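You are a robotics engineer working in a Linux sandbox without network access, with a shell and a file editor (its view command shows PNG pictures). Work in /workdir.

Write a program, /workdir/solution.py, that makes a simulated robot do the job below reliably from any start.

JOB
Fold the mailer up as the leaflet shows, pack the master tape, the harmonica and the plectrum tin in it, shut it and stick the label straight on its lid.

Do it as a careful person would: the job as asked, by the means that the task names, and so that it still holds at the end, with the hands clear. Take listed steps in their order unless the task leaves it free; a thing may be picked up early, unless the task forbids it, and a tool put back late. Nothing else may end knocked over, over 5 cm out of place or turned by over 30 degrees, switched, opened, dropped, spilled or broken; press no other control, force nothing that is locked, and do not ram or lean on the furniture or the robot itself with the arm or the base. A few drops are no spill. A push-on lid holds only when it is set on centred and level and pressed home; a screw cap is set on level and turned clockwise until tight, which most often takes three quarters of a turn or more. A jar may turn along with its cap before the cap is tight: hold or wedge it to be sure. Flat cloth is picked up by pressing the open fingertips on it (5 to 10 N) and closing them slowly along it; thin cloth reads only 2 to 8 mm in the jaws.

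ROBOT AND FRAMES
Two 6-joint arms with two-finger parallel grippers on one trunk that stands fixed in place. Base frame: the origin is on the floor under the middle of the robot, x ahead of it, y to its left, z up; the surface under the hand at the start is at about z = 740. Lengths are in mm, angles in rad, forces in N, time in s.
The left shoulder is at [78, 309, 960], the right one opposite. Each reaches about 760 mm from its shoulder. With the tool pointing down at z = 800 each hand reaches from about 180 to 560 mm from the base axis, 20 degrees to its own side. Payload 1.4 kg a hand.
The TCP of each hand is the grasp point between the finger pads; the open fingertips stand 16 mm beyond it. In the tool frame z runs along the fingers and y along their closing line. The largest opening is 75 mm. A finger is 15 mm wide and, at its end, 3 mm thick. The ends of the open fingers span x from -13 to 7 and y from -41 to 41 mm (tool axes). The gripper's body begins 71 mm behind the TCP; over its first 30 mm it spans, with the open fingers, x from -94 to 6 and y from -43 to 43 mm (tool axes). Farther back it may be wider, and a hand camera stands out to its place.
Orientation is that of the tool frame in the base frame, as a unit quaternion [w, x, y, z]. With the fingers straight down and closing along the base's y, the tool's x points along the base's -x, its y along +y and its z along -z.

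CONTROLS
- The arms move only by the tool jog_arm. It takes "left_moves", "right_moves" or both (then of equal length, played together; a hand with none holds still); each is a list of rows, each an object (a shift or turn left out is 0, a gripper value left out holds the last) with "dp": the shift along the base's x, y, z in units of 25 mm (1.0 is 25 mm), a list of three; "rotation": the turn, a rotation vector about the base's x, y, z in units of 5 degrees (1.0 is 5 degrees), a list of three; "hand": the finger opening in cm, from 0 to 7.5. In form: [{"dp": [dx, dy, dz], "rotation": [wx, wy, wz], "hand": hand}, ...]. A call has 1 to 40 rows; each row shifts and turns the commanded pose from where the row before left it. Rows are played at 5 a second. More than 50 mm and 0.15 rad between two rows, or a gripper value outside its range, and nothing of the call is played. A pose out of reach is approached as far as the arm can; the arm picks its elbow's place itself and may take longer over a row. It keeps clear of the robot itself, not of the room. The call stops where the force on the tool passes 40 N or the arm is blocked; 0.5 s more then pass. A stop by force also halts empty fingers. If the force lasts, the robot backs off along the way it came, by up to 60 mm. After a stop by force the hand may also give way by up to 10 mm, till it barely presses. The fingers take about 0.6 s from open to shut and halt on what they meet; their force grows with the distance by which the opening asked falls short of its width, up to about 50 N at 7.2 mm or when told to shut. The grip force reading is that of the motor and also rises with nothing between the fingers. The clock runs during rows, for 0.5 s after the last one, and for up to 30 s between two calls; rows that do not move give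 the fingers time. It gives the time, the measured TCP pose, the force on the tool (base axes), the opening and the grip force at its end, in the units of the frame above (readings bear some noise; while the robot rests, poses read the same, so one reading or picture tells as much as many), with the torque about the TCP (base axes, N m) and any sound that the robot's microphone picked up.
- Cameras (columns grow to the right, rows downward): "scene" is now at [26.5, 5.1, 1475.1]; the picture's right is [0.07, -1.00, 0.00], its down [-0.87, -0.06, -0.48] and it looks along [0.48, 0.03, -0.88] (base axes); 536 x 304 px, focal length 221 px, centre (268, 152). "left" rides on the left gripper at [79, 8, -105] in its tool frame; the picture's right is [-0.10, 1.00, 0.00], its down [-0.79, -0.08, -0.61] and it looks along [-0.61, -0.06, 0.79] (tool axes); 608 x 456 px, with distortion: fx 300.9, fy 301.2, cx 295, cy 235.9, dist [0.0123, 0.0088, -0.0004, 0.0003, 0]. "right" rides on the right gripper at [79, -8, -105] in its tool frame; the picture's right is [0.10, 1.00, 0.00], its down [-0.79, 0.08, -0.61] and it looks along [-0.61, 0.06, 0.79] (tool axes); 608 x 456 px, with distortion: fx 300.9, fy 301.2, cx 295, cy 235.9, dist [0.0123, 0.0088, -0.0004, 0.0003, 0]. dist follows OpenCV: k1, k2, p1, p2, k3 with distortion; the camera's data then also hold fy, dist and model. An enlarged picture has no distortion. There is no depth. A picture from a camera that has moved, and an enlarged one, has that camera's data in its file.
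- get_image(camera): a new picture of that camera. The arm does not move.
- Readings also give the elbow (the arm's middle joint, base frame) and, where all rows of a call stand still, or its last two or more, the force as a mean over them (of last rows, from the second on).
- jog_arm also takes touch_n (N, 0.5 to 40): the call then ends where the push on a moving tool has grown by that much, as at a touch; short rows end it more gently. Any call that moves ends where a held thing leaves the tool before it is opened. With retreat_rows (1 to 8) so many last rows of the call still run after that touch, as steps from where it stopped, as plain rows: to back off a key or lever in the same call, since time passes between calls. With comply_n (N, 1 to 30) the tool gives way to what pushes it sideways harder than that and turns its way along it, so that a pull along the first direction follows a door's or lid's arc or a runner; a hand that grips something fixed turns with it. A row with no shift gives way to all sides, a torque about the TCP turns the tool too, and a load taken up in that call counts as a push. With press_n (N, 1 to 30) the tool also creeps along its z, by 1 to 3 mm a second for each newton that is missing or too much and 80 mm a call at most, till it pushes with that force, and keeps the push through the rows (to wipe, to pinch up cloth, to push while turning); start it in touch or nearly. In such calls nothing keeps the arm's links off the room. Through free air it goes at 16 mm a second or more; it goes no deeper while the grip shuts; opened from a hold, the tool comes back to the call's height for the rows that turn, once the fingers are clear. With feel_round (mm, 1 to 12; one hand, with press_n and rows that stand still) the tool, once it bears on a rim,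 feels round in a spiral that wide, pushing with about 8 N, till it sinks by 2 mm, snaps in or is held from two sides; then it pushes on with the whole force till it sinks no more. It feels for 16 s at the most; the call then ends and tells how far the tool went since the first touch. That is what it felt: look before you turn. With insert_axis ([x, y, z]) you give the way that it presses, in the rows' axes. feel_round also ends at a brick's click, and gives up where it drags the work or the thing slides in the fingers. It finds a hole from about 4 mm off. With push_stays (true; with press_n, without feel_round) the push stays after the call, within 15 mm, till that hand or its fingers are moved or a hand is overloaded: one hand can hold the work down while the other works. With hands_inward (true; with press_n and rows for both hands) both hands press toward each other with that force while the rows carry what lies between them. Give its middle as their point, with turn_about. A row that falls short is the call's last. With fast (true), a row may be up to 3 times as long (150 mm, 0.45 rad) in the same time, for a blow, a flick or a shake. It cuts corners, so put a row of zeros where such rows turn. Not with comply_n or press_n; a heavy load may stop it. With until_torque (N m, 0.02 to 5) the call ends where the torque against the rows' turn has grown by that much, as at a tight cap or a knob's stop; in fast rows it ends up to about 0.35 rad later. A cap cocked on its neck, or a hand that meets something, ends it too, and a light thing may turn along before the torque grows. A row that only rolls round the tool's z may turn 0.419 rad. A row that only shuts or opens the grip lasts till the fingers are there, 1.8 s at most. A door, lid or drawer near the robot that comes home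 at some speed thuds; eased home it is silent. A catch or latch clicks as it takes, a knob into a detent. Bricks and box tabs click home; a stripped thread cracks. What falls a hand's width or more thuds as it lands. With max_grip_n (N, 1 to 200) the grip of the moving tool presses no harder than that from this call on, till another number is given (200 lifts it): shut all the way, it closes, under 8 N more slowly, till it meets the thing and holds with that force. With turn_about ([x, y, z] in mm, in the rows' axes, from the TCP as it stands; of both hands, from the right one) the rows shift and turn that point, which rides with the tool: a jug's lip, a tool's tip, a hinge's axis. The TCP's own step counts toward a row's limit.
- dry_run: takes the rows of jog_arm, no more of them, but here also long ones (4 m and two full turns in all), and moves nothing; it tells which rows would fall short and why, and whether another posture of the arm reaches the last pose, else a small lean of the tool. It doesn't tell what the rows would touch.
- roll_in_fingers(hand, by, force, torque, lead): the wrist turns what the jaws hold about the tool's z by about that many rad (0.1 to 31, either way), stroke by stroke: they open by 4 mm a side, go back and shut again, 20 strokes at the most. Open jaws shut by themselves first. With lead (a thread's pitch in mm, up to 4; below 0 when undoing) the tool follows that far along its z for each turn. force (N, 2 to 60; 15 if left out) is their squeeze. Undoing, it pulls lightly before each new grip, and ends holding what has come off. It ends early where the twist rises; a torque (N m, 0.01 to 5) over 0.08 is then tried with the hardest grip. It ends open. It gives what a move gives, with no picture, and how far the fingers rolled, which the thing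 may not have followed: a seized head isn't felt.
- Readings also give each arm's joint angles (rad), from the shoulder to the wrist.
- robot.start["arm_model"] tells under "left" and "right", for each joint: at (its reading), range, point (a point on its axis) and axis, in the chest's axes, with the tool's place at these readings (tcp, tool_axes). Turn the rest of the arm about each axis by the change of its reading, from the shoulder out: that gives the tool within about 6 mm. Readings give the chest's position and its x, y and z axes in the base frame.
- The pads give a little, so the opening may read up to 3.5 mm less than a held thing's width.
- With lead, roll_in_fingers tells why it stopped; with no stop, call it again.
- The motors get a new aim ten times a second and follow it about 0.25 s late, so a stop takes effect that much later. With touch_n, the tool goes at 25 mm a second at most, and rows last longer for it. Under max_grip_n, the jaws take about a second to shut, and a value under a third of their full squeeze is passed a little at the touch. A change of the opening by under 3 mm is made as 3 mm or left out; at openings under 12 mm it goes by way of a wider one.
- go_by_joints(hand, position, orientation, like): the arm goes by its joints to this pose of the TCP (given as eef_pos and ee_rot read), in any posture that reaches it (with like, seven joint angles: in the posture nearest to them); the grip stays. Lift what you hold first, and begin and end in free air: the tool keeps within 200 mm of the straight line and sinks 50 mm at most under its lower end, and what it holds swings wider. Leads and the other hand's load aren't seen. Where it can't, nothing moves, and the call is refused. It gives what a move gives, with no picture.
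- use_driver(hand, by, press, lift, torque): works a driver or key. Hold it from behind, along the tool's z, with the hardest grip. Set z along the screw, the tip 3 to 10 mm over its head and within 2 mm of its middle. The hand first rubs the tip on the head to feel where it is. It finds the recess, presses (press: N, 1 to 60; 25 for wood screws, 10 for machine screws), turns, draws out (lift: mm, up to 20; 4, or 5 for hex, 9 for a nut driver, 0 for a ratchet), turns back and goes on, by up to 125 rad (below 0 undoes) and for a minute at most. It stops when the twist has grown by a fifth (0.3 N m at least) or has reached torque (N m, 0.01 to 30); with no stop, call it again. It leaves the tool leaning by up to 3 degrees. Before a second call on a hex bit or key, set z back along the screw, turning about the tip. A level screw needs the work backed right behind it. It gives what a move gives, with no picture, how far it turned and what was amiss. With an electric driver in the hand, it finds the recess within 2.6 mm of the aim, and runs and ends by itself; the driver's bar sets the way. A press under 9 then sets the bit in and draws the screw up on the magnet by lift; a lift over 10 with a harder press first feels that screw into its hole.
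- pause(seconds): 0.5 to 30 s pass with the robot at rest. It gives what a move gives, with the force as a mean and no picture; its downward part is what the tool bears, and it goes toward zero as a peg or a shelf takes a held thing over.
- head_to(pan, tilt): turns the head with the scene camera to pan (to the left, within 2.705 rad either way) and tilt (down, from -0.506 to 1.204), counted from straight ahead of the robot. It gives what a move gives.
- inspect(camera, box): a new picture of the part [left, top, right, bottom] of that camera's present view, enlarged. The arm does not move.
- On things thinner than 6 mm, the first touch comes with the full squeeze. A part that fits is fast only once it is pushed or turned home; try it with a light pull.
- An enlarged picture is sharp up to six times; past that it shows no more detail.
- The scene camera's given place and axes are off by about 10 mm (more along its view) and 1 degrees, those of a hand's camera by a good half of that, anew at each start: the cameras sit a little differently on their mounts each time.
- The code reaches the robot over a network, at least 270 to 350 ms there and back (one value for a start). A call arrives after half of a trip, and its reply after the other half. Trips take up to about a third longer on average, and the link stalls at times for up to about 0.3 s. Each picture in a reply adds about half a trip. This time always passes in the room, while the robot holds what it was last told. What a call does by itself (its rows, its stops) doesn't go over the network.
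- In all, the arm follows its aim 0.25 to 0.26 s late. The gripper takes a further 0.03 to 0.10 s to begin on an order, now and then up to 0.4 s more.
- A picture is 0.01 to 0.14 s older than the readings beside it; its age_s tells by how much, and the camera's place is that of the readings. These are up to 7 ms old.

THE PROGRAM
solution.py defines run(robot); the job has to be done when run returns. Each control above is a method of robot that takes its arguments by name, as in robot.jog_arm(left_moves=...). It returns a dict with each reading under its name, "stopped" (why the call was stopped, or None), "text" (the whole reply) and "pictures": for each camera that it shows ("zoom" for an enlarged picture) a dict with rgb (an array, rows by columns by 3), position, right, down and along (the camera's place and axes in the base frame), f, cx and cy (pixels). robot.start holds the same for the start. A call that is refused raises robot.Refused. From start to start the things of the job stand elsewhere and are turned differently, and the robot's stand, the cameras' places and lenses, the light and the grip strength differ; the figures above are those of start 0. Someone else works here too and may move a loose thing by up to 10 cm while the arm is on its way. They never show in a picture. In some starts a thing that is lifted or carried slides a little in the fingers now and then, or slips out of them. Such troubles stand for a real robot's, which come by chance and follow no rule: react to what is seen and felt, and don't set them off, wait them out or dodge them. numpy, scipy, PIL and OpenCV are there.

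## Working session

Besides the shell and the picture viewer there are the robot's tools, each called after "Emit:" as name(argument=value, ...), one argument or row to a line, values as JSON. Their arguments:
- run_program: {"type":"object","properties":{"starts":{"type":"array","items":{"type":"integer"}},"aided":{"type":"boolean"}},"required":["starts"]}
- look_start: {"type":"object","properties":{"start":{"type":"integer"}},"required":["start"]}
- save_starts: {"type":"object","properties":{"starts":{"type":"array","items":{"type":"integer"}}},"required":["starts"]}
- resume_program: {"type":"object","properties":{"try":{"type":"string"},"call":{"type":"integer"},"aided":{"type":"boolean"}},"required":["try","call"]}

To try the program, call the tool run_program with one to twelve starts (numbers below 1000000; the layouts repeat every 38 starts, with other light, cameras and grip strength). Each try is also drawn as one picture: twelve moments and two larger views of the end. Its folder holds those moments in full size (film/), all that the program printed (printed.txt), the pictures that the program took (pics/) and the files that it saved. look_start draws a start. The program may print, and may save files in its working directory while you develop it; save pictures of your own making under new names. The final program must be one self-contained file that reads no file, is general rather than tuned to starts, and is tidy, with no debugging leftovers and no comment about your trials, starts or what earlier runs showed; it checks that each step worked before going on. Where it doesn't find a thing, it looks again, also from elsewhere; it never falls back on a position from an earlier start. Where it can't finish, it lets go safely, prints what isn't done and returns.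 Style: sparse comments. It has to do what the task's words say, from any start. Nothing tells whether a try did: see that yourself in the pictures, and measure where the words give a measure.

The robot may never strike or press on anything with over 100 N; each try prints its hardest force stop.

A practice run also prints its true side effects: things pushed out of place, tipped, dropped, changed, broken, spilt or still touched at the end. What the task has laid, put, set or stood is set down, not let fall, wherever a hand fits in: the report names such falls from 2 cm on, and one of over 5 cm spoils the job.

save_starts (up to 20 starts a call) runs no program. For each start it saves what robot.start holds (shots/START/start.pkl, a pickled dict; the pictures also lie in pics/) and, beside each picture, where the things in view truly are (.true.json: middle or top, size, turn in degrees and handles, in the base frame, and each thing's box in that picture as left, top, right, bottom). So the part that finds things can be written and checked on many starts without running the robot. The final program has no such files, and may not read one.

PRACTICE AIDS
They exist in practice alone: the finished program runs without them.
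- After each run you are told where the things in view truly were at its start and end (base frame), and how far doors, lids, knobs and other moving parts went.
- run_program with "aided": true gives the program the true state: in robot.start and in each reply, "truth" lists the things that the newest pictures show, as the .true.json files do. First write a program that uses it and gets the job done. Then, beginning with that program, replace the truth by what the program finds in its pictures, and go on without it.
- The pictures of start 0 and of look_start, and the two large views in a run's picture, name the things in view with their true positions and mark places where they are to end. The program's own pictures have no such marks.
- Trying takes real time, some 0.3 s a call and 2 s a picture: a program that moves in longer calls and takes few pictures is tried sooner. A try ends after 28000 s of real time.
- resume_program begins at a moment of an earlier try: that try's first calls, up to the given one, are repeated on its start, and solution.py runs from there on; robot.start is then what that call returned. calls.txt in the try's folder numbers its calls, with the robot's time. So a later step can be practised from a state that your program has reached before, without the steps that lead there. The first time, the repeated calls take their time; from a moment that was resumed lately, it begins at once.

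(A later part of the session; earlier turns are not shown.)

```bash
cd /workdir; cat rig.py geo.py see.py room.py
```

```text
import re
from arm import *
from scipy.optimize import least_squares
from scipy.spatial import cKDTree

DOWN = np.array([0, 0, -1.])
UP = -DOWN
BODY = np.array([155, 865.])
LEVER = np.array([450, 450, 380, 250, 200, 100.])


class Failed(Exception):
    pass


def log(*a):
    pass


class Rig:
    """Motion and pictures, in a frame in which the table top is level at z = TABLE."""
    clicks = 0

    def __init__(self, robot):
        self.robot, self.reply = robot, robot.start
        self.left, self.right = self.arms = [Arm(h, robot.start) for h in HANDS]
        self.head = View(robot.start['pictures']['scene'])
        self.head_fix, self.woods, self.things = np.eye(4), {}, {}
        self.mounts = {a.hand: inv(read_pose(robot.start, a.hand)) @ View(robot.start['pictures'][a.hand]).T for a in self.arms}

    def call(self, name, **arguments):
        reply = getattr(self.robot, name)(**arguments)
        self.clicks += str(reply.get('heard')).count('click')
        return reply

    def move(self, goals, speed=30, spin=7, grip=None, push=None, rest=0, **options):
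        """Lead the arms through lists of true poses, openings and fingertip forces; speed and spin are mm and degrees a row."""
        grip, push = grip or {}, push or {}
        goals = {a: [g] if isinstance(g, np.ndarray) else list(g) for a, g in goals.items()}
        for a in (*grip, *push):
            goals.setdefault(a, [a.aim])
        forces = {a: np.reshape(push.get(a, a.push), (-1, 3)).astype(float) for a in goals}
        paths, pushes, marks = {a: [] for a in goals}, {a: [] for a in goals}, [0]
        for i in range(max(map(len, goals.values()))):
            legs = {a: (g[min(i, len(g) - 1)], forces[a][min(i, len(forces[a]) - 1)]) for a, g in goals.items()}
            n = int(np.ceil(max(max(*np.array(gap(a.aim, T)) / (speed, spin), np.linalg.norm(F - a.push) / 4, .5)
                                for a, (T, F) in legs.items()) - 1e-6))
            for a, (T, F) in legs.items():
                paths[a] += [between(a.aim, T, (k + 1) / n) for k in range(n)]
                pushes[a] += [a.push + (F - a.push) * (k + 1) / n for k in range(n)]
                a.aim, a.push = T, F
            marks.append(marks[-1] + n)
        openings = {a: np.interp(range(marks[-1] + 1), marks, [a.grip, *g]) if np.ndim(g) else [g] for a, g in grip.items()}
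        for a in grip:
            a.grip = openings[a][-1]
        return self.play({a: a.rows(paths[a], pushes[a]) for a in goals}, openings, max(rest, any(map(np.ndim, grip.values()))), **options)

    def play(self, plans, openings, rest=0, **options):
        """Send commanded poses and openings to the robot. A flap that slips out of the jaws ends a call; the rest is then sent anew."""
        count = max(map(len, plans.values()))
        steps = [{a: (p[min(i, count - 1)], openings[a][i] if i < len(openings.get(a, ())) else None) for a, p in plans.items()}
                 for i in range(count + rest)]
        while steps:
            rows, owners = {a: [] for a in steps[0]}, []
            for i, step in enumerate(steps):
                n = int(max(max(np.array(gap(a.command, T)) / (49, 8.5)) for a, (T, _) in step.items())) + 1
                if len(owners) + n > 40:
                    break
                owners += [i] * n
                for a in rows:
                    T, width = step.get(a, (a.command, None))
                    row = {'dp': ((T[:3, 3] - a.command[:3, 3]) / 25 / n).round(5).tolist(),
                           'rotation': (np.degrees(rotvec(T[:3, :3] @ a.command[:3, :3].T)) / 5 / n).round(5).tolist()}
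                    rows[a] += [row if width is None else dict(row, hand=float(np.clip(width, 0, 75)) / 10)] * n
                    a.command = T
            self.reply = self.call('jog_arm', **{a.hand + '_moves': r for a, r in rows.items()}, **options)
            stopped = self.reply['stopped']
            short = [a for a in rows if a.hand + ' hand out of reach' in self.reply['text']]
            slipped = stopped and 'held thing left' in stopped and not short and not any(len(a.load) for a in self.arms)
            if slipped:
                row = re.search(r'row (\d+)', stopped)
                steps = steps[owners[min(int(row[1]) if row else 40, len(owners)) - 1]:]
                steps[0] = {**{a: (a.command, None) for a in self.arms}, **steps[0]}
            else:
                steps = steps[owners[-1] + 1:]
            for a in self.arms:
                if stopped or a in short:
                    a.command, a.lost = read_pose(self.reply, a.hand), True
                a.read(self.reply)
                if (stopped or a in short) and not slipped:
                    a.aim, a.way, a.push = a.at, np.zeros(6), np.zeros(3)
            if (stopped or short) and not slipped:
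                raise Failed(stopped or 'a hand could not get to its aim')

    def resync(self, a):
        """In free air: give the arm an absolute aim, so that its commanded pose is known again."""
        T = read_pose(self.reply, a.hand)
        x, y, z, w = Rot.from_matrix(T[:3, :3]).as_quat()
        self.reply = self.call('go_by_joints', hand=a.hand, position=T[:3, 3].tolist(), orientation=[w, x, y, z],
                               like=list(self.reply[a.hand + '_joint angles']))
        a.command, a.lost = T, False
        a.read(self.reply)

    def swing(self, goals, **options):
        """Go straight in joint space."""
        paths = {}
        for a, T in goals.items():
            q0, q1 = ik(a.hand, a.aim)[0], ik(a.hand, T)[0]
            paths[a] = [chain(a.hand, q0 + (q1 - q0) * t)[2] for t in np.linspace(0, 1, 5)[1:]]
        return self.move(paths, **{'speed': 45, 'spin': 8, **options})

    def travel(self, a, goal, obstacles, opening=None, **options):
        """Go through free air, round the obstacles and the other arm."""
        if a.lost:
            self.resync(a)
        other = self.arms[a is self.left]
        tree = cKDTree(np.vstack([obstacles, arm_points(other.hand, ik(other.hand, other.aim)[0], other.opening)]))
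        width = max(a.opening, opening or 0)
        stops = [ik(a.hand, T)[0] for T in (a.aim, goal)]

        def room(q):
            p = np.vstack([arm_points(a.hand, q, width), apply(chain(a.hand, q)[2], a.load)])
            return min(tree.query(p, distance_upper_bound=40)[0].min(), p[:, 2].min() - TABLE, (p[:, ::2] - BODY).max(1).min())

        def span(p, q):
            return np.linalg.norm((p - q) * LEVER)
        ends = [(q, room(q)) for q in stops]

        @lru_cache(None)
        def clear(i, j):
            way = np.linspace(stops[i], stops[j], int(span(stops[i], stops[j]) / 20) + 2)[1:-1]
            return all(room(q) > min(35, *(r - 4 + span(q, end) / 8 for end, r in ends)) for q in way)
        route, dice = (0, 1), np.random.default_rng(0)
        while not all(clear(*sorted(leg)) for leg in zip(route, route[1:])):
            if len(stops) > 150:
                raise Failed('the %s arm found no free way' % a.hand)
            for _ in range(60):
                q = stops[0] + (stops[1] - stops[0]) * dice.random() + dice.normal(size=6) * dice.uniform(20, 130) / LEVER.clip(250)
                if min((q - Q_LOW).min(), (Q_HIGH - q).min(), q[2] - .4) > .12 and room(q) > 38:
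                    stops.append(q)
            routes = sorted(((0, i, j, 1) for i in range(len(stops)) for j in range(len(stops))),
                            key=lambda r: sum(span(stops[i], stops[j]) for i, j in zip(r, r[1:])))
            route = next((r for r in routes if all(clear(*sorted(leg)) for leg in zip(r, r[1:]))), route)
        way = [q for i, j in zip(route, route[1:]) if i != j for q in np.linspace(stops[i], stops[j], int(span(stops[i], stops[j]) / 80) + 2)[1:]]
        log('travel', a.hand, route, len(stops), round(sum(span(stops[i], stops[j]) for i, j in zip(route, route[1:]))), [round(min(r, 99)) for _, r in ends])
        return self.move({a: [chain(a.hand, q)[2] for q in way]}, grip=None if opening is None else {a: opening}, **{'speed': 42, 'spin': 8, **options})

    def grip(self, a, opening, rest=3, **options):
        self.play({a: [a.command]}, {a: [opening]}, rest, **options)
        a.grip = opening

    def lead(self, a, steps, most=4., stray=22, **options):
        """Go through (pose, expected force) steps, and learn from each miss what force the work really takes."""
        extra = np.zeros(3)
        for T, push in steps:
            for _ in range(3):
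                self.move({a: T}, push={a: push + extra}, rest=1, **options)
                miss = apply(T, TIP) - apply(a.at, TIP)
                log('lead', miss, extra, self.angles())
                if np.linalg.norm(miss) > stray:
                    raise Failed('the %s hand was held off its way' % a.hand)
                extra = extra + .6 * np.linalg.solve(a.compliance() + np.eye(3), miss)
                extra *= most / max(np.linalg.norm(extra), most)
                if np.linalg.norm(miss) < 6:
                    break

    def look(self, camera, box=None):
        if box is None:
            reply = self.call('get_image', camera=camera)
        else:
            reply = self.call('inspect', camera=camera, box=[float(b) for b in box])
        view = View(next(iter(reply['pictures'].values())))
        if camera == 'scene':
            view.T = view.T @ self.head_fix
        else:
            a = self.arms[HANDS.index(camera)]
            view.T = self.camera(a)
        hidden = np.zeros(view.size[::-1], np.uint8)
        for a in self.arms:
            parts = [apply(a.at, p) for p in hand_parts(a.opening)]
            for p in parts[:-3] if a.hand == camera else parts + a.links():
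                if apply(inv(view.T), p)[:, 2].min() > 5:
                    cv2.fillConvexPoly(hidden, cv2.convexHull(view.project(p).clip(-5e3, 5e3).astype(np.int32)), 1)
        view.hidden = cv2.dilate(hidden, np.ones((9, 9), np.uint8))
        if camera not in self.woods:
            self.woods[camera] = view.wood_tint(grid((360, -450), (760, 450), 8, TABLE))
        view.wood = self.woods[camera]
        return view

    def camera(self, a, model=None):
        m = a.model if model is None else model
        return a.true_pose(a.q, a.slack, m) @ nudge(m[12:18]) @ self.mounts[a.hand]

    def turn_head(self, pan, tilt):
        self.call('head_to', pan=pan, tilt=tilt)
        self.head = self.look('scene')
        return self.head

    def zoom(self, points, margin=10):
        """An enlarged picture from the head that holds these points."""
        uv = self.head.project(np.array(points))
        lo, hi = uv.min(0) - margin, uv.max(0) + margin
        return self.look('scene', [*np.maximum(lo, 0), *np.minimum(hi, self.head.size)])


def grid(lo, hi, step, z):
    X, Y = np.meshgrid(np.arange(lo[0], hi[0], step), np.arange(lo[1], hi[1], step))
    return np.stack([X, Y, np.full(X.shape, z)], -1)


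def level(x, y, yaw, z=TABLE):
    return pose((x, y, z), rz(np.radians(yaw)))


def yaw_of(T):
    return np.degrees(np.arctan2(T[1, 0], T[0, 0]))


def wrap(angle, period=360):
    return (angle + period / 2) % period - period / 2


def park_pose(a):
    return pose((250, 420 * a.side, 1000), tool_axes(DOWN, (-1, 0, 0)))
from rig import *

EDGE = np.array([-7, 2.8, 13.])


def axes(out, near, spin, side=1):
    """Fingers down, camera toward -y; then spun, leaned toward -y and leaned outward (degrees)."""
    out, near, spin = np.radians([out * side, near * side ** 0, spin * side])
    return ry(out) @ rx(near) @ rz(spin) @ tool_axes(DOWN, (0, -1, 0))


def flap_axes(lean, twist, spin, way):
    lean, twist, spin = np.radians([lean, twist * way, spin * way])
    return ry(lean) @ rx(twist) @ rz(spin) @ tool_axes(DOWN, (0, -way, 0))


def placed(frame, point, R, tip=TIP):
    R = frame[:3, :3] @ R
    return pose(apply(frame, point) - R @ tip, R)


def crease(box, x, y, outward):
    return box @ level(x, y, outward, 1.5)


def polar(angle, r, y=0., behind=0.):
    return ry(-np.radians(angle)) @ (r, y, -behind)
from geo import *
from collections import namedtuple

Thing = namedtuple('Thing', 'name size inside ring')
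TAPE = Thing('master tape', (80, 58, 16), dict(red=1, white=.3, grey=.3, brown=.3, maroon=.2), dict(red=1))
TIN = Thing('plectrum tin', (60, 46, 16), dict(green=1, yellow=1, teal=.2, white=.1, grey=.1), dict(green=1, teal=.3))
HARMONICA = Thing('harmonica', (100, 27, 18), dict(white=1, grey=1, yellow=.8, brown=.8, dark=.3), dict(white=1, grey=1, red=1, green=1, dark=.7))
LABEL = Thing('label', (64, 90, 0), dict(white=1, grey=-.2), dict(white=1, teal=.3))
TRAY = Thing('tray', (138, 298, 8), dict(purple=1, red=.5, green=.5, white=.2, grey=.2, yellow=.3, brown=.2), dict(purple=1, maroon=1))


def corners(thing):
    x, y, z = np.array(thing.size) / 2
    return block((-x, x), (-y, y), (-z, z))


def search(view, thing, z, near, reach):
    """The best place for a level thing whose middle is at height z, and how well it matches there."""
    step, half = min(thing.size[:2]) / 16, np.array(thing.size[:2]) / 2
    n = int(np.linalg.norm(half) / step) + 8
    points = grid(np.subtract(near[:2], reach + n * step), np.add(near[:2], reach + n * step), step, z + thing.size[2] / 2)
    uv = view.project(points)
    inside, ring = ((view.sample(view.weighed(**w), uv) * view.inside(uv)).astype('f4') for w in (dict(thing.inside, other=-.5), thing.ring))
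    cells = grid((-n, -n), (n + 1, n + 1), 1, 0) * step
    best = (-9,)
    for yaw in range(0, 180, 6):
        out = (np.abs(cells @ rz(np.radians(yaw)))[..., :2] - half).max(-1) / step
        a, b = ((mask / mask.sum()).astype('f4') for mask in (out < 0, (out > 3) & (out < 6)))
        _, value, _, (i, j) = cv2.minMaxLoc(cv2.matchTemplate(inside, a, cv2.TM_CCORR) - cv2.matchTemplate(ring, b, cv2.TM_CCORR))
        best = max(best, (value, *points[j + n, i + n, :2], yaw))
    return level(*best[1:], z), best[0]


def fit_block(view, thing, state, sigma, reaches=(12, 8, 5, 3, 3)):
    """Fit the outline of a block to its colours; returns its pose and the share of the outline that agrees."""
    image = np.sign(view.weighed(**dict(thing.inside, other=-1)))
    sigma, box = np.array(sigma, float), corners(thing)
    x = np.zeros(len(sigma))
    for reach in reaches:
        T = state(x * sigma)
        scale = view.f[0] / apply(inv(view.T), T[:3, 3])[2]
        hull = box[cv2.convexHull(view.project(apply(T, box)).astype('f4'), returnPoints=False)[:, 0]]
        pairs = [(p + (q - p) * t, unit(q - p)) for p, q in zip(hull, np.roll(hull, -1, 0)) if np.any(p != q)
                 for t in np.linspace(.12, .88, int(np.linalg.norm(q - p) / 4))]
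        points, ways = np.array(pairs).transpose(1, 0, 2)
        uv = view.project(apply(T, points))
        d = view.project(apply(T, points + ways)) - uv
        n = d[:, ::-1] * (1, -1) / np.linalg.norm(d, axis=1, keepdims=True)
        line = uv[:, None] + np.linspace(-reach, reach, 21)[:, None] * scale * n[:, None]
        profile = view.sample(image, line) * view.inside(line)
        ok = (profile != 0).mean(1) > .9
        if ok.sum() < 8:
            return T, 0
        seen = uv + profile.mean(1, keepdims=True) * reach * scale * n

        def errors(y):
            return np.sum((view.project(apply(state(y * sigma), points)) - seen) * n, 1)[ok] / scale
        x = least_squares(lambda y: np.r_[errors(y), y], x, loss='soft_l1', f_scale=reach / 4).x
    return state(x * sigma), np.sum(np.abs(errors(x)) < 2) / max(ok.sum(), .6 * len(ok))


def spot(view, thing, z, near, reach):
    T, match = search(view, thing, z, near, reach)
    T, share = fit_block(view, thing, lambda x: T @ level(*x, 0), (15, 15, 15))
    return T, match, share
from see import *

MIDDLE = np.array([450., 0])


class Mailer:
    def __init__(self, T, angles=()):
        self.T, self.angles = T, dict(angles)

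    def outlines(self):
        return [apply(self.T @ P, [(x, y, 0) for x, y in PANELS[n][3]]) for n, P in panel_poses(self.angles).items()]

    def points(self):
        return np.vstack(self.outlines())

    def cloud(self):
        return np.vstack([apply(self.T @ P, CLOUDS[n]) for n, P in panel_poses(self.angles).items()])


def teal_score(view):
    return (2 * view.teal.astype('f4') - 1) * (view.hidden == 0)


def seek(view, m, reach, turn):
    """Coarse search for the mailer in its present shape; returns the share of it that shows teal."""
    step, n, eye = 5, 90, view.T[:3, 3]
    points = grid(m.T[:2, 3] - reach - n * step, m.T[:2, 3] + reach + n * step, step, TABLE)
    uv = view.project(points)
    score = (view.sample(teal_score(view), uv) * view.inside(uv)).astype('f4')
    best = (-9,)
    for yaw in yaw_of(m.T) + np.arange(-turn, turn + 1, 4):
        shape = np.zeros((2 * n + 1, 2 * n + 1), np.uint8)
        for p in Mailer(level(*m.T[:2, 3], yaw), m.angles).outlines():
            shadow = eye + (p - eye) * (TABLE - eye[2]) / (p[:, 2:] - eye[2]) - m.T[:3, 3]
            cv2.fillPoly(shape, [np.round((shadow[:, :2] / step + n) * 8).astype(np.int32)], 1, shift=3)
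        _, value, _, (i, j) = cv2.minMaxLoc(cv2.matchTemplate(score, shape.astype('f4'), cv2.TM_CCORR))
        best = max(best, (value / shape.sum(), *points[j + n, i + n, :2], yaw))
    m.T = level(*best[1:])
    return best[0]


def find_table(view):
    """The frame of the table top and its extents."""
    tint = np.abs(view.tint - view.wood)
    wood = (tint[..., 0] < .14) & (tint[..., 1] < .035) & (tint[..., 2] < .45)
    score = np.where(wood, 1, view.weighed(-.7, teal=0, white=0, purple=0)).astype('f4')
    cells, best = grid((-450, -1100), (800, 1100), 10, 0), (-1e9,)
    for yaw in range(-20, 21, 2):
        uv = view.project(apply(level(*MIDDLE, yaw), cells))
        S = view.sample(score, uv) * view.inside(uv) - .01
        sums = (S[70:150].sum(0).cumsum(), 45), (S[:, 35:85].sum(1).cumsum(), 110)
        (x0, x1), (y0, y1) = [(c[:k].argmin() + 1, k + c[k:].argmax()) for c, k in sums]
        best = max(best, (S[y0:y1, x0:x1].sum(), yaw, *cells[y0, x0, :2], *cells[y1, x1, :2]))
    return level(*MIDDLE, best[1]), np.array(best[2:4]), np.array(best[4:])


def find_leaflet(view):
    points = grid((300, -600), (1000, 600), 10, TABLE)
    uv = view.project(points)
    white = (view.sample(view.weighed(white=1), uv) > .5) & view.inside(uv)
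    _, parts, stats, _ = cv2.connectedComponentsWithStats(cv2.morphologyEx(white.astype(np.uint8), cv2.MORPH_OPEN, np.ones((2, 2))))
    leaflet = np.isin(parts, 1 + np.flatnonzero(stats[1:, cv2.CC_STAT_AREA] > 200))
    front = points[leaflet & (leaflet.cumsum(1) < 3)]
    return np.vstack([front + (z / 6, 0, z) for z in range(0, 400, 15)])


def survey(rig, view):
    frame, lo, hi = rig.table = find_table(view)
    sides = [((hi[0], hi[0] + 1), (lo[1], hi[1]))] + [((lo[0], hi[0]), (y, y + 1)) for y in (lo[1] - 30, hi[1])]
    rig.things['walls'] = apply(frame, np.vstack([filled(block(x, y, (0, 600)), 30) for x, y in sides]))
    rig.things['leaflet'] = find_leaflet(view)


def on_table(rig, points):
    """How far the points lie inside the table's edge."""
    frame, lo, hi = rig.table
    p = apply(inv(frame), points)[..., :2]
    return np.minimum(p - lo, hi - p).min(-1)


def solid(T, x, y, height):
    return apply(level(*T[:2, 3], yaw_of(T)), filled(block(x, y, (0, height)), 10))


def note_tray(rig, T):
    rig.tray, rig.things['tray'] = T, solid(T, (-70, 70), (-150, 150), 22)


def note_label(rig, T):
    rig.label = T if T[0, 1] > 0 else T @ level(0, 0, 180, 0)
    rig.things['feeder'] = np.vstack([solid(rig.label, (-60, 60), (-20, 98), 75), apply(rig.label, filled(corners(LABEL), 10))])


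def obstacles(rig, *without):
    return np.vstack([np.zeros((0, 3))] + [p for name, p in rig.things.items() if name not in without])
```

```bash
cd /workdir; cat plan.py cal.py job.py
```

```text
from room import *
from copy import copy
from itertools import product

ROOM = 25
PRESS_SPOTS = np.array([(x * s, y, 2) for s in (-1, 1) for x, y in ((210, -33), (210, 33), (160, -38), (160, 38), (112, -90), (112, 90),
                                                                     (112, 190), (42, 280), (45, -108), (50, 220), (60, 0), (50, 120))])


def hand_axes(a, out=0, near=0, spin=0):
    """Fingers down, camera toward the robot; then spun, leaned toward the robot and leaned to the arm's own side."""
    out, near, spin = np.radians([out * a.side, near, spin * a.side])
    return rx(-out) @ ry(-near) @ rz(-spin) @ tool_axes(DOWN, (-1, 0, 0))


def tip_pose(point, R, tip=TIP):
    return pose(np.array(point, float) - R @ tip, R)


def raised(T, by):
    return pose(UP * by) @ T


def backed(T, by):
    return T @ pose((0, 0, -by))


def go(rig, m, a, T, opening=None, **options):
    rig.travel(a, T, np.vstack([m.cloud(), obstacles(rig)]), opening, **options)


def stand_by(rig, m, *arms):
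    for a in arms or rig.arms:
        go(rig, m, a, tip_pose((270, 270 * a.side, TABLE + 190), hand_axes(a, 10, 0, 50)), rest=1)


def room_at(tree, a, T, opening=0, push=0 * UP, margin=0):
    """The least room in mm that a hand has: to things, to the robot's body and, at 3 mm a degree, to the joints' limits."""
    q, play = a.joints_for(T)
    u, hand = q + a.yielding(q, push), hand_points(round(opening))
    return min(3 * np.degrees(min(play, (u - Q_LOW).min(), (Q_HIGH - u).min())),
               (apply(chain(a.hand, u)[2], hand)[:, ::2] - BODY).max(1).min() + 12,
               tree.query(apply(T, hand), distance_upper_bound=ROOM + margin)[0].min() - margin)


class Cramped(Exception):
    pass


class Phantom(Arm):
    at = property(lambda self: self.aim)


class Rehearsal:
    """Stands in for the rig: moves nothing, and keeps the least room that a piece of work leaves."""

    def __init__(self, rig, m, tree, needed):
        vars(self).update(vars(rig), things=dict(rig.things), m=m, tree=tree, needed=needed, room=ROOM)
        self.left, self.right = self.arms = [copy(a) for a in rig.arms]
        for a in self.arms:
            a.__class__ = Phantom

    def angles(self): return ''
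    def zoom(self, *a, **k): pass
    look = show = watch = zoom

    def note(self, room):
        self.room = min(self.room, room)
        if self.room <= self.needed:
            raise Cramped

    def move(self, goals, grip=None, push=None, **_):
        for a, opening in (grip or {}).items():
            self.grip(a, np.max(opening))
        for a, poses in goals.items():
            poses, pushes = np.reshape(poses, (-1, 4, 4)), np.reshape((push or {}).get(a, a.push), (-1, 3))
            for i, T in enumerate(poses):
                a.aim, a.push = T, pushes[min(i, len(pushes) - 1)]
                self.note(room_at(self.tree, a, T, a.opening, a.push))

    def travel(self, a, goal, _, opening=None, **__):
        self.move({a: goal}, {a: a.opening if opening is None else opening}, {a: 0 * UP})

    def lead(self, a, steps, **_):
        self.move({a: [T for T, _ in steps]}, push={a: [F for _, F in steps]})

    def grip(self, a, opening, *_, **__):
        a.opening = opening


def choose(rig, m, work, options, without=()):
    """Rehearse the work for (cost, arguments) options; returns the arguments that leave most room for their cost, and that room."""
    tree, best = cKDTree(obstacles(rig, *without)), (-np.inf, None, None)
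    for cost, arguments in sorted(options, key=lambda o: o[0]):
        if ROOM - cost <= best[0]:
            break
        trial = Rehearsal(rig, Mailer(m.T, m.angles), tree, best[0] + cost)
        try:
            work(trial, trial.m, *arguments)
            best = (trial.room - cost, arguments, trial.room)
        except Cramped:
            pass
    return best[1:]


def places(x, y, yaw):
    return [(np.linalg.norm((dx, dy / 2, 4 * turn)) / 8, level(x + dx, y + dy, yaw + turn))
            for dx, dy, turn in product(range(-45, 46, 15), range(-160, 161, 20), (-10, -5, 0, 5, 10))]


def place_for(rig, m, usual, *steps):
    """Where near its usual place the mailer should stand for these steps."""
    def work(rig, m, T):
        m.T = T
        rig.note(on_table(rig, T[:3, 3]) - 40)
        rig.note(rig.tree.query(m.cloud()[::2], distance_upper_bound=ROOM)[0].min() + 5)
        for step in steps:
            step(rig, m)
    (T,), room = choose(rig, m, work, [(cost, (T,)) for cost, T in places(*usual)])
    log('place', usual, T[:2, 3], yaw_of(T), 'room', room)
    return T


def slide_path(rig, m, goal):
    """Poses that lead the mailer to the goal, turning it about its middle, clear of the things round it."""
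    shape = apply(inv(m.T), m.cloud())[::3]
    middle, tree = shape.mean(0) * (1, 1, 0), cKDTree(obstacles(rig, 'walls'))
    ends, paths = [apply(T, middle)[:2] for T in (m.T, goal)], []
    least = wrap(yaw_of(goal) - yaw_of(m.T))
    for turn in (least, least - 360 * np.sign(least))[:1 + (abs(least) > 100)]:
        yaws = yaw_of(m.T) + np.linspace(0, turn, int(max(abs(turn) / 9, gap(goal, m.T)[0] / 30)) + 3)

        def poses(x):
            return [level(*p, yaw) @ pose(-middle) for p, yaw in zip([*x.reshape(-1, 2), ends[1]], yaws[1:])]

        def costs(x):
            near = [np.maximum(22 - tree.query(apply(T, shape), distance_upper_bound=22)[0], 0) for T in poses(x)]
            return np.r_[np.diff([ends[0], *x.reshape(-1, 2), ends[1]], axis=0).ravel(), np.linalg.norm(near, axis=1)]
        result = least_squares(costs, np.linspace(*ends, len(yaws))[1:-1].ravel(), diff_step=3e-3, max_nfev=8)
        paths.append((result.cost + 20 * abs(turn), poses(result.x)))
    return min(paths, key=lambda p: p[0])[1]


def pressing(a, p):
    return tip_pose(p, hand_axes(a, 20, np.clip((np.hypot(p[0] - 60, p[1] - 300 * a.side) - 400) / 4, 0, 33)))


def press_spots(rig, m, path, spots):
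    """How much of the path two fingertips can lead the mailer in one go, and where on it they press for that."""
    tree = cKDTree(obstacles(rig))
    tracks = np.array([apply(T, spots) for T in (m.T, *path[:7])])
    fits = {a: np.minimum.accumulate([[min(room_at(tree, a, pressing(a, p), 0, 7 * DOWN), on_table(rig, p) - 10) for p in track] for track in tracks])
            for a in rig.arms}
    apart = np.minimum.accumulate(tracks[:, :, None, 1] - tracks[:, None, :, 1])
    span = np.linalg.norm(spots[:, None] - spots, axis=2)
    worth = np.minimum(np.minimum(fits[rig.left][:, :, None], fits[rig.right][:, None]), np.minimum(apart - 110, 15)) * 20 + span + apart / 3
    worth[0] = -np.inf
    n, i, j = np.unravel_index((worth + 40 * np.arange(len(worth))[:, None, None]).argmax(), worth.shape)
    log('spots', n, len(path), spots[i], spots[j], fits[rig.left][n, i], fits[rig.right][n, j], apart[n, i, j])
    return path[:n], {rig.left: spots[i], rig.right: spots[j]}


def drag(rig, m, path, spots, force=7, mu=.5):
    """Slide the mailer over the table under two fingertips."""
    tips = {a: np.array([apply(B, spots[a]) for B in (m.T, *path)]) for a in rig.arms}
    poses = {a: [pressing(a, p) for p in tips[a]] for a in rig.arms}
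    ways = {a: [unit(d + 1e-6) for d in np.gradient(tips[a], axis=0)] for a in rig.arms}
    rig.move({a: raised(p[0], 14) for a, p in poses.items()}, speed=20)
    rig.move({a: [p[0]] * 2 for a, p in poses.items()}, push={a: [DOWN * 0, DOWN * force] for a in rig.arms}, speed=6, rest=1)
    rig.move(poses, push={a: force * (DOWN + mu * np.array(ways[a])) for a in rig.arms}, speed=9, rest=2)
    m.T = path[-1]
    rig.move({a: [raised(p[-1], z) for z in (0, 6, 70)] for a, p in poses.items()}, push={a: [DOWN * 2, DOWN * 0] for a in rig.arms}, speed=20)
from plan import *


def calibrate_head(rig, m):
    """Fit the head camera and the flat blank to each other."""
    box, uv = m.T, rig.head.project(m.points())
    lo, hi = np.maximum(uv.min(0) - 8, 0), np.minimum(uv.max(0) + 8, rig.head.size)
    mid = (lo[1] + hi[1]) / 2
    views = [rig.look('scene', (lo[0], top, hi[0], bottom)) for top, bottom in ((lo[1], mid), (mid, hi[1]))]
    x, _, good, total = fit(views, lambda x: (box @ level(*x[:3], 0), {}, [v.T @ nudge(x[3:]) for v in views]),
                            [30, 30, 10, 6, 6, 10, .7, .7, .7], (30, 20, 12, 8, 5, 3, 3))
    log('head', x, good, total)
    if good < .6 * total or good < 150:
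        return False
    rig.head_fix, rig.head.T, m.T = rig.head_fix @ nudge(x[3:]), rig.head.T @ nudge(x[3:]), box @ level(*x[:3], 0)
    return True


def viewing_pose(target, distance, R):
    return pose(np.array(target) - R @ (np.array([79, 0, -105]) + distance * np.array([-.61, 0, .79])), R)


def sight_blank(rig, a, box):
    view = rig.look(a.hand)
    A = view.T @ inv(rig.mounts[a.hand])
    wide = len(a.sightings) < 2
    x, C, good, total = fit([view], lambda x: (box, {}, [A @ nudge(x) @ rig.mounts[a.hand]]), [12] * 3 + [4] * 3,
                            (40, 30, 20, 10, 6, 4, 3, 3) if wide else (24, 14, 8, 4, 3, 3))
    log('sight', a.hand, x, good, total)
    if good > .6 * total and good > 90:
        a.sightings.append((a.q, a.slack, A @ nudge(x), np.linalg.cholesky(C + np.diag([.3] * 3 + [.07] * 3) ** 2)))
        refit_arm(rig, a)


def sight_fingers(rig, a):
    """Find the open fingertips in the hand's own picture: that ties the camera to them."""
    view = rig.look(a.hand, (165, 160, 425, 290))
    points, ways = [], []
    for s in (-1, 1):
        edge = np.array([(6, 5.7, -6), (6, 2.5, 14.5), (6, 1.8, 16), (6, 0, 16), (-4, 0, 16), (-24, 0, -4)])
        edge = (edge + (0, a.opening / 2, 0)) * (1, s, 1)
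        for i, n in ((0, 8), (2, 3), (3, 4), (4, 8)):
            points += [edge[i] + (edge[i + 1] - edge[i]) * t for t in np.linspace(.2, .8, n)]
            ways += [unit(edge[i + 1] - edge[i]) * s] * n
    points, ways = np.array(points), np.array(ways)
    light = np.log(view.smooth.sum(-1) + 20)
    x = a.model[12:18].copy()

    def pixels(x, p=points):
        return view.project(p, nudge(x) @ rig.mounts[a.hand])
    for reach in (30, 16, 8, 4):
        uv = pixels(x)
        d = pixels(x, points + ways) - uv
        n = d[:, ::-1] * (-1, 1) / np.linalg.norm(d, axis=1, keepdims=True)
        steps = np.arange(-reach - 2, reach + 2.1, .5)
        profile = view.sample(light, uv[:, None] + steps[:, None] * n[:, None])
        rise = np.minimum(profile[:, 6:-2] - profile[:, 2:-6], 1) * (profile[:, :-8] < np.median(profile[:, 0]) + .3)
        seen, keep = uv + steps[4:-4][rise.argmax(1), None] * n, rise.max(1) > .12
        x = least_squares(lambda x: np.r_[np.sum((pixels(x) - seen) * n, 1)[keep] / 2, (x - a.model[12:18]) / ([4] * 3 + [.3] * 3)],
                          x, loss='cauchy', f_scale=reach / 6).x
    keep &= np.abs(np.sum((pixels(x) - seen) * n, 1)) < 2.5
    log('fingers', a.hand, x - a.model[12:18], keep.sum(), len(keep))
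    if keep.mean() > .7:
        a.fingers = (view.f, view.c, points[keep], seen[keep], n[keep])
        refit_arm(rig, a)


def refit_arm(rig, a):
    def errors(y):
        m = MODEL_MEAN + y * MODEL_SIGMA
        out = [y]
        if a.fingers:
            f, c, points, seen, n = a.fingers
            p = apply(inv(nudge(m[12:18]) @ rig.mounts[a.hand]), points)
            out.append(np.sum((p[:, :2] / p[:, 2:] * f + c - seen) * n, 1) / 4)
        for q, way, seen, L in a.sightings:
            E = inv(seen) @ a.true_pose(q, way, m) @ nudge(m[12:18])
            out.append(np.linalg.solve(L, np.r_[E[:3, 3], np.degrees(rotvec(E[:3, :3]))]))
        return np.concatenate(out)
    before = a.at
    result = least_squares(errors, (a.model - MODEL_MEAN) / MODEL_SIGMA, loss='soft_l1', f_scale=2.5, max_nfev=6)
    a.model = MODEL_MEAN + result.x * MODEL_SIGMA
    a.aim = a.at @ inv(before) @ a.aim
    return result.cost


def calibrate_arm(rig, m, a):
    """Look at the flat blank from many postures and fit the arm's errors."""
    centre, tree = apply(m.T, (0, 30, 0)), cKDTree(obstacles(rig))
    heading = np.degrees(np.arctan2(centre[1] - 300 * a.side, centre[0] - 60))
    a.sightings = []
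    for lean, tilt, roll, distance in ((0, 0, 0, 300), (10, 30, -50, 240), (-35, 20, -80, 230), (-40, -30, 10, 200),
                                       (0, -35, 70, 230), (-25, 10, 95, 220), (5, 40, 30, 230), (-5, -10, -30, 190),
                                       (-45, 35, 40, 210), (-20, -35, -70, 230)):
        for shrink in (1, .8, .6, .4):
            R = rot(UP, heading) @ rot((0, 1, 0), lean * shrink) @ rot((1, 0, 0), tilt * shrink) @ rot(UP, roll * shrink)
            T = viewing_pose(centre, distance, R @ tool_axes(DOWN, (-1, 0, 0)))
            T[2, 3] += max(0, TABLE + 110 - apply(T, hand_points(0))[:, 2].min())
            if room_at(tree, a, T, margin=30) > 15 and (T[:3, :3] @ (-.61, 0, .79))[2] < -.55:
                go(rig, m, a, T, 0, rest=1)
                sight_blank(rig, a, m.T)
                break
    go(rig, m, a, park_pose(a), rest=1)
    return len(a.sightings) >= 5


def refine(m, views, free, slop):
    k = 3 + len(free)

    def state(x):
        angles = {**m.angles, **{n: m.angles.get(n, 0) + d for n, d in zip(free, x[3:])}}
        return m.T @ level(*x[:3], 0), angles, [v.T @ nudge(x[k + 6 * i:]) for i, v in enumerate(views)]
    loose = [s for i in range(len(views)) for s in ([1.5] * 3 + [.4] * 3 if i else [1] * 3 + [.1] * 3)]
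    x, C, good, total = fit(views, state, [*slop, *free.values(), *loose], (30, 20, 12, 7, 4, 3))
    m.T, m.angles, _ = state(x)
    log('locate', m.T[:2, 3], yaw_of(m.T), {n: round(m.angles[n]) for n in free}, 'moved', x[:3], 'sd', np.sqrt(np.diag(C))[:k], good, total)
    return good / max(total, 40)


def locate(rig, m, free=None, slop=(8, 8, 3), hands=HANDS):
    """Fit the mailer's place, and the angles of the free panels, to new pictures; returns how far it was from where it was thought."""
    for again in range(3):
        seen = Mailer(m.T, m.angles)
        if again:
            for a in rig.arms * (again - 1):
                go(rig, m, a, park_pose(a), rest=1)
            seek(rig.look('scene'), seen, 150, 60)
        if refine(seen, [rig.zoom(seen.points()), *map(rig.look, hands)], free or {}, slop) > .5:
            moved = np.linalg.norm(seen.points() - Mailer(m.T, seen.angles).points(), axis=1).max()
            m.T, m.angles = seen.T, seen.angles
            log('   truth', rig.truth.get('mailer', {}).get('centre'), rig.truth.get('mailer', {}).get('yaw'), rig.angles())
            return moved
    raise Failed('the mailer could not be made out')


def bring(rig, m, goal, spots=PRESS_SPOTS):
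    for _ in range(12):
        shift, turn = gap(m.T, goal)
        if shift < 10 and turn < 3:
            return
        path, chosen = press_spots(rig, m, slide_path(rig, m, goal), spots)
        for a in rig.arms:
            go(rig, m, a, raised(pressing(a, apply(m.T, chosen[a])), 70), 0, rest=1)
        if locate(rig, m) < 20:
            drag(rig, m, path, chosen)
            stand_by(rig, m)
            locate(rig, m, slop=(20, 20, 8))
    raise Failed('the mailer could not be slid into place')
from label import *

HEAD_POSES = ((0, 1.), (.4, .9), (-.4, .9))


def find(rig, thing, z, least=.45):
    """Look over the whole table for a thing, with the head turned this way and that."""
    for i, head in enumerate(HEAD_POSES):
        view = rig.turn_head(*head) if i else rig.look('scene')
        T, match = search(view, thing, z, MIDDLE, 550 if thing.size[0] > 62 else 400)
        T, match, share = spot(rig.zoom(apply(T, 1.5 * corners(thing) + 0), 8), thing, z, T[:3, 3], 30)
        log('find', thing.name, T[:3, 3], yaw_of(T), match, share, [rig.truth.get(thing.name, {}).get(k) for k in ('centre', 'yaw')])
        if i:
            rig.turn_head(*HEAD_POSES[0])
        if match > least:
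            return T
    raise Failed('the %s was not found' % thing.name)


def find_blank(rig, m):
    for head in HEAD_POSES:
        m.T = level(*MIDDLE, 0)
        if seek(rig.turn_head(*head), m, 350, 180) > .4 and calibrate_head(rig, m):
            return rig.turn_head(*HEAD_POSES[0])
    raise Failed('the mailer was not found')


def look_round(rig, m):
    rig.swing({a: park_pose(a) for a in rig.arms}, grip={a: 75 for a in rig.arms}, rest=2)
    survey(rig, find_blank(rig, m))
    log('table', rig.table[1] + MIDDLE, rig.table[2] + MIDDLE, 'leaflet', rig.things['leaflet'][:, 0].min(initial=9e3))
    note_tray(rig, find(rig, TRAY, TABLE + 8))
    note_label(rig, find(rig, LABEL, TABLE + 75))
    for a in rig.arms:
        sight_fingers(rig, a)
        for _ in range(3):
            if calibrate_arm(rig, m, a) & (locate(rig, m, hands=()) < 6):
                break
        else:
            raise Failed('the %s hand could not see the blank well enough' % a.hand)


def back_wall(rig, m):
    bring(rig, m, place_for(rig, m, (408, 51, 179), fold_back_wall))
    fold_back_wall(rig, m)
    stand_by(rig, m)
    locate(rig, m, dict(back=20, lid=8))


def front_wall(rig, m):
    goal = place_for(rig, m, (408, 51, 179), fold_front_wall)
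    if gap(goal, m.T)[0] > 25:
        bring(rig, m, goal, PRESS_SPOTS[PRESS_SPOTS[:, 1] < 40])
    fold_front_wall(rig, m)
    stand_by(rig, m)
    locate(rig, m, dict(back=5, lid=5, front=20))


def right_work(rig, m):
    L, R = rig.arms
    hold_floor(rig, m, L)
    fold_ear(rig, m, R, -1)
    fold_ear(rig, m, R, 1)
    m.angles.update(back=m.angles['back'] - 8, front=m.angles['front'] - 8)
    straighten_back(rig, m, R)
    straighten_front(rig, m, R)
    roll_side_wall(rig, m, R)
    latch_side_wall(rig, m, R)
    let_go(rig, L, pose(m.T[:3, :3] @ (-20, -5, 60)) @ L.aim)
    stand_by(rig, m, L)


def right_wall(rig, m):
    go(rig, m, rig.left, park_pose(rig.left))
    carry(rig, m, slide_path(rig, m, place_for(rig, m, (430, -3, -91), right_work)))
    stand_by(rig, m)
    locate(rig, m, dict(back=5, lid=5, front=5), (12, 12, 6))
    right_work(rig, m)


def left_work(rig, m):
    L, R = rig.arms
    fold_ear(rig, m, L, -1)
    fold_ear(rig, m, L, 1)
    roll_side_wall(rig, m, L)
    latch_side_wall(rig, m, L)


def left_wall(rig, m):
    L, R = rig.arms
    shift_by_wall(rig, m, R, place_for(rig, m, (433, -93, -92), left_work, lambda rig, m: leave_wall(rig, m, rig.left), fold_flaps, shut))
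    locate(rig, m, hands=())
    left_work(rig, m)
    leave_wall(rig, m, L)
    leave_wall(rig, m, R)
    stand_by(rig, m)
    m.angles.update(front=88, back=88)
    locate(rig, m, dict(lid=8))


def fold_flaps(rig, m):
    L, R = rig.arms
    pinch_lid(rig, m)
    fold_tuck(rig, m)
    fold_wing(rig, m, R, 0)
    pinch_front(rig, m, R)
    release(rig, L, 45, 95)
    fold_wing(rig, m, L, 13)
    release(rig, R, 36, 55)
    stand_by(rig, m)


def shut(rig, m):
    R = rig.right
    hold_wall_top(rig, m, R)
    shut_lid(rig, m)
    let_go(rig, R, raised(R.aim, 50))
    stand_by(rig, m)


def close(rig, m):
    fold_flaps(rig, m)
    locate(rig, m, dict(lid=8, tuck=8))
    shut(rig, m)
    locate(rig, m, dict(lid=8))


STEPS = [look_round, back_wall, front_wall, right_wall, left_wall, close]
```

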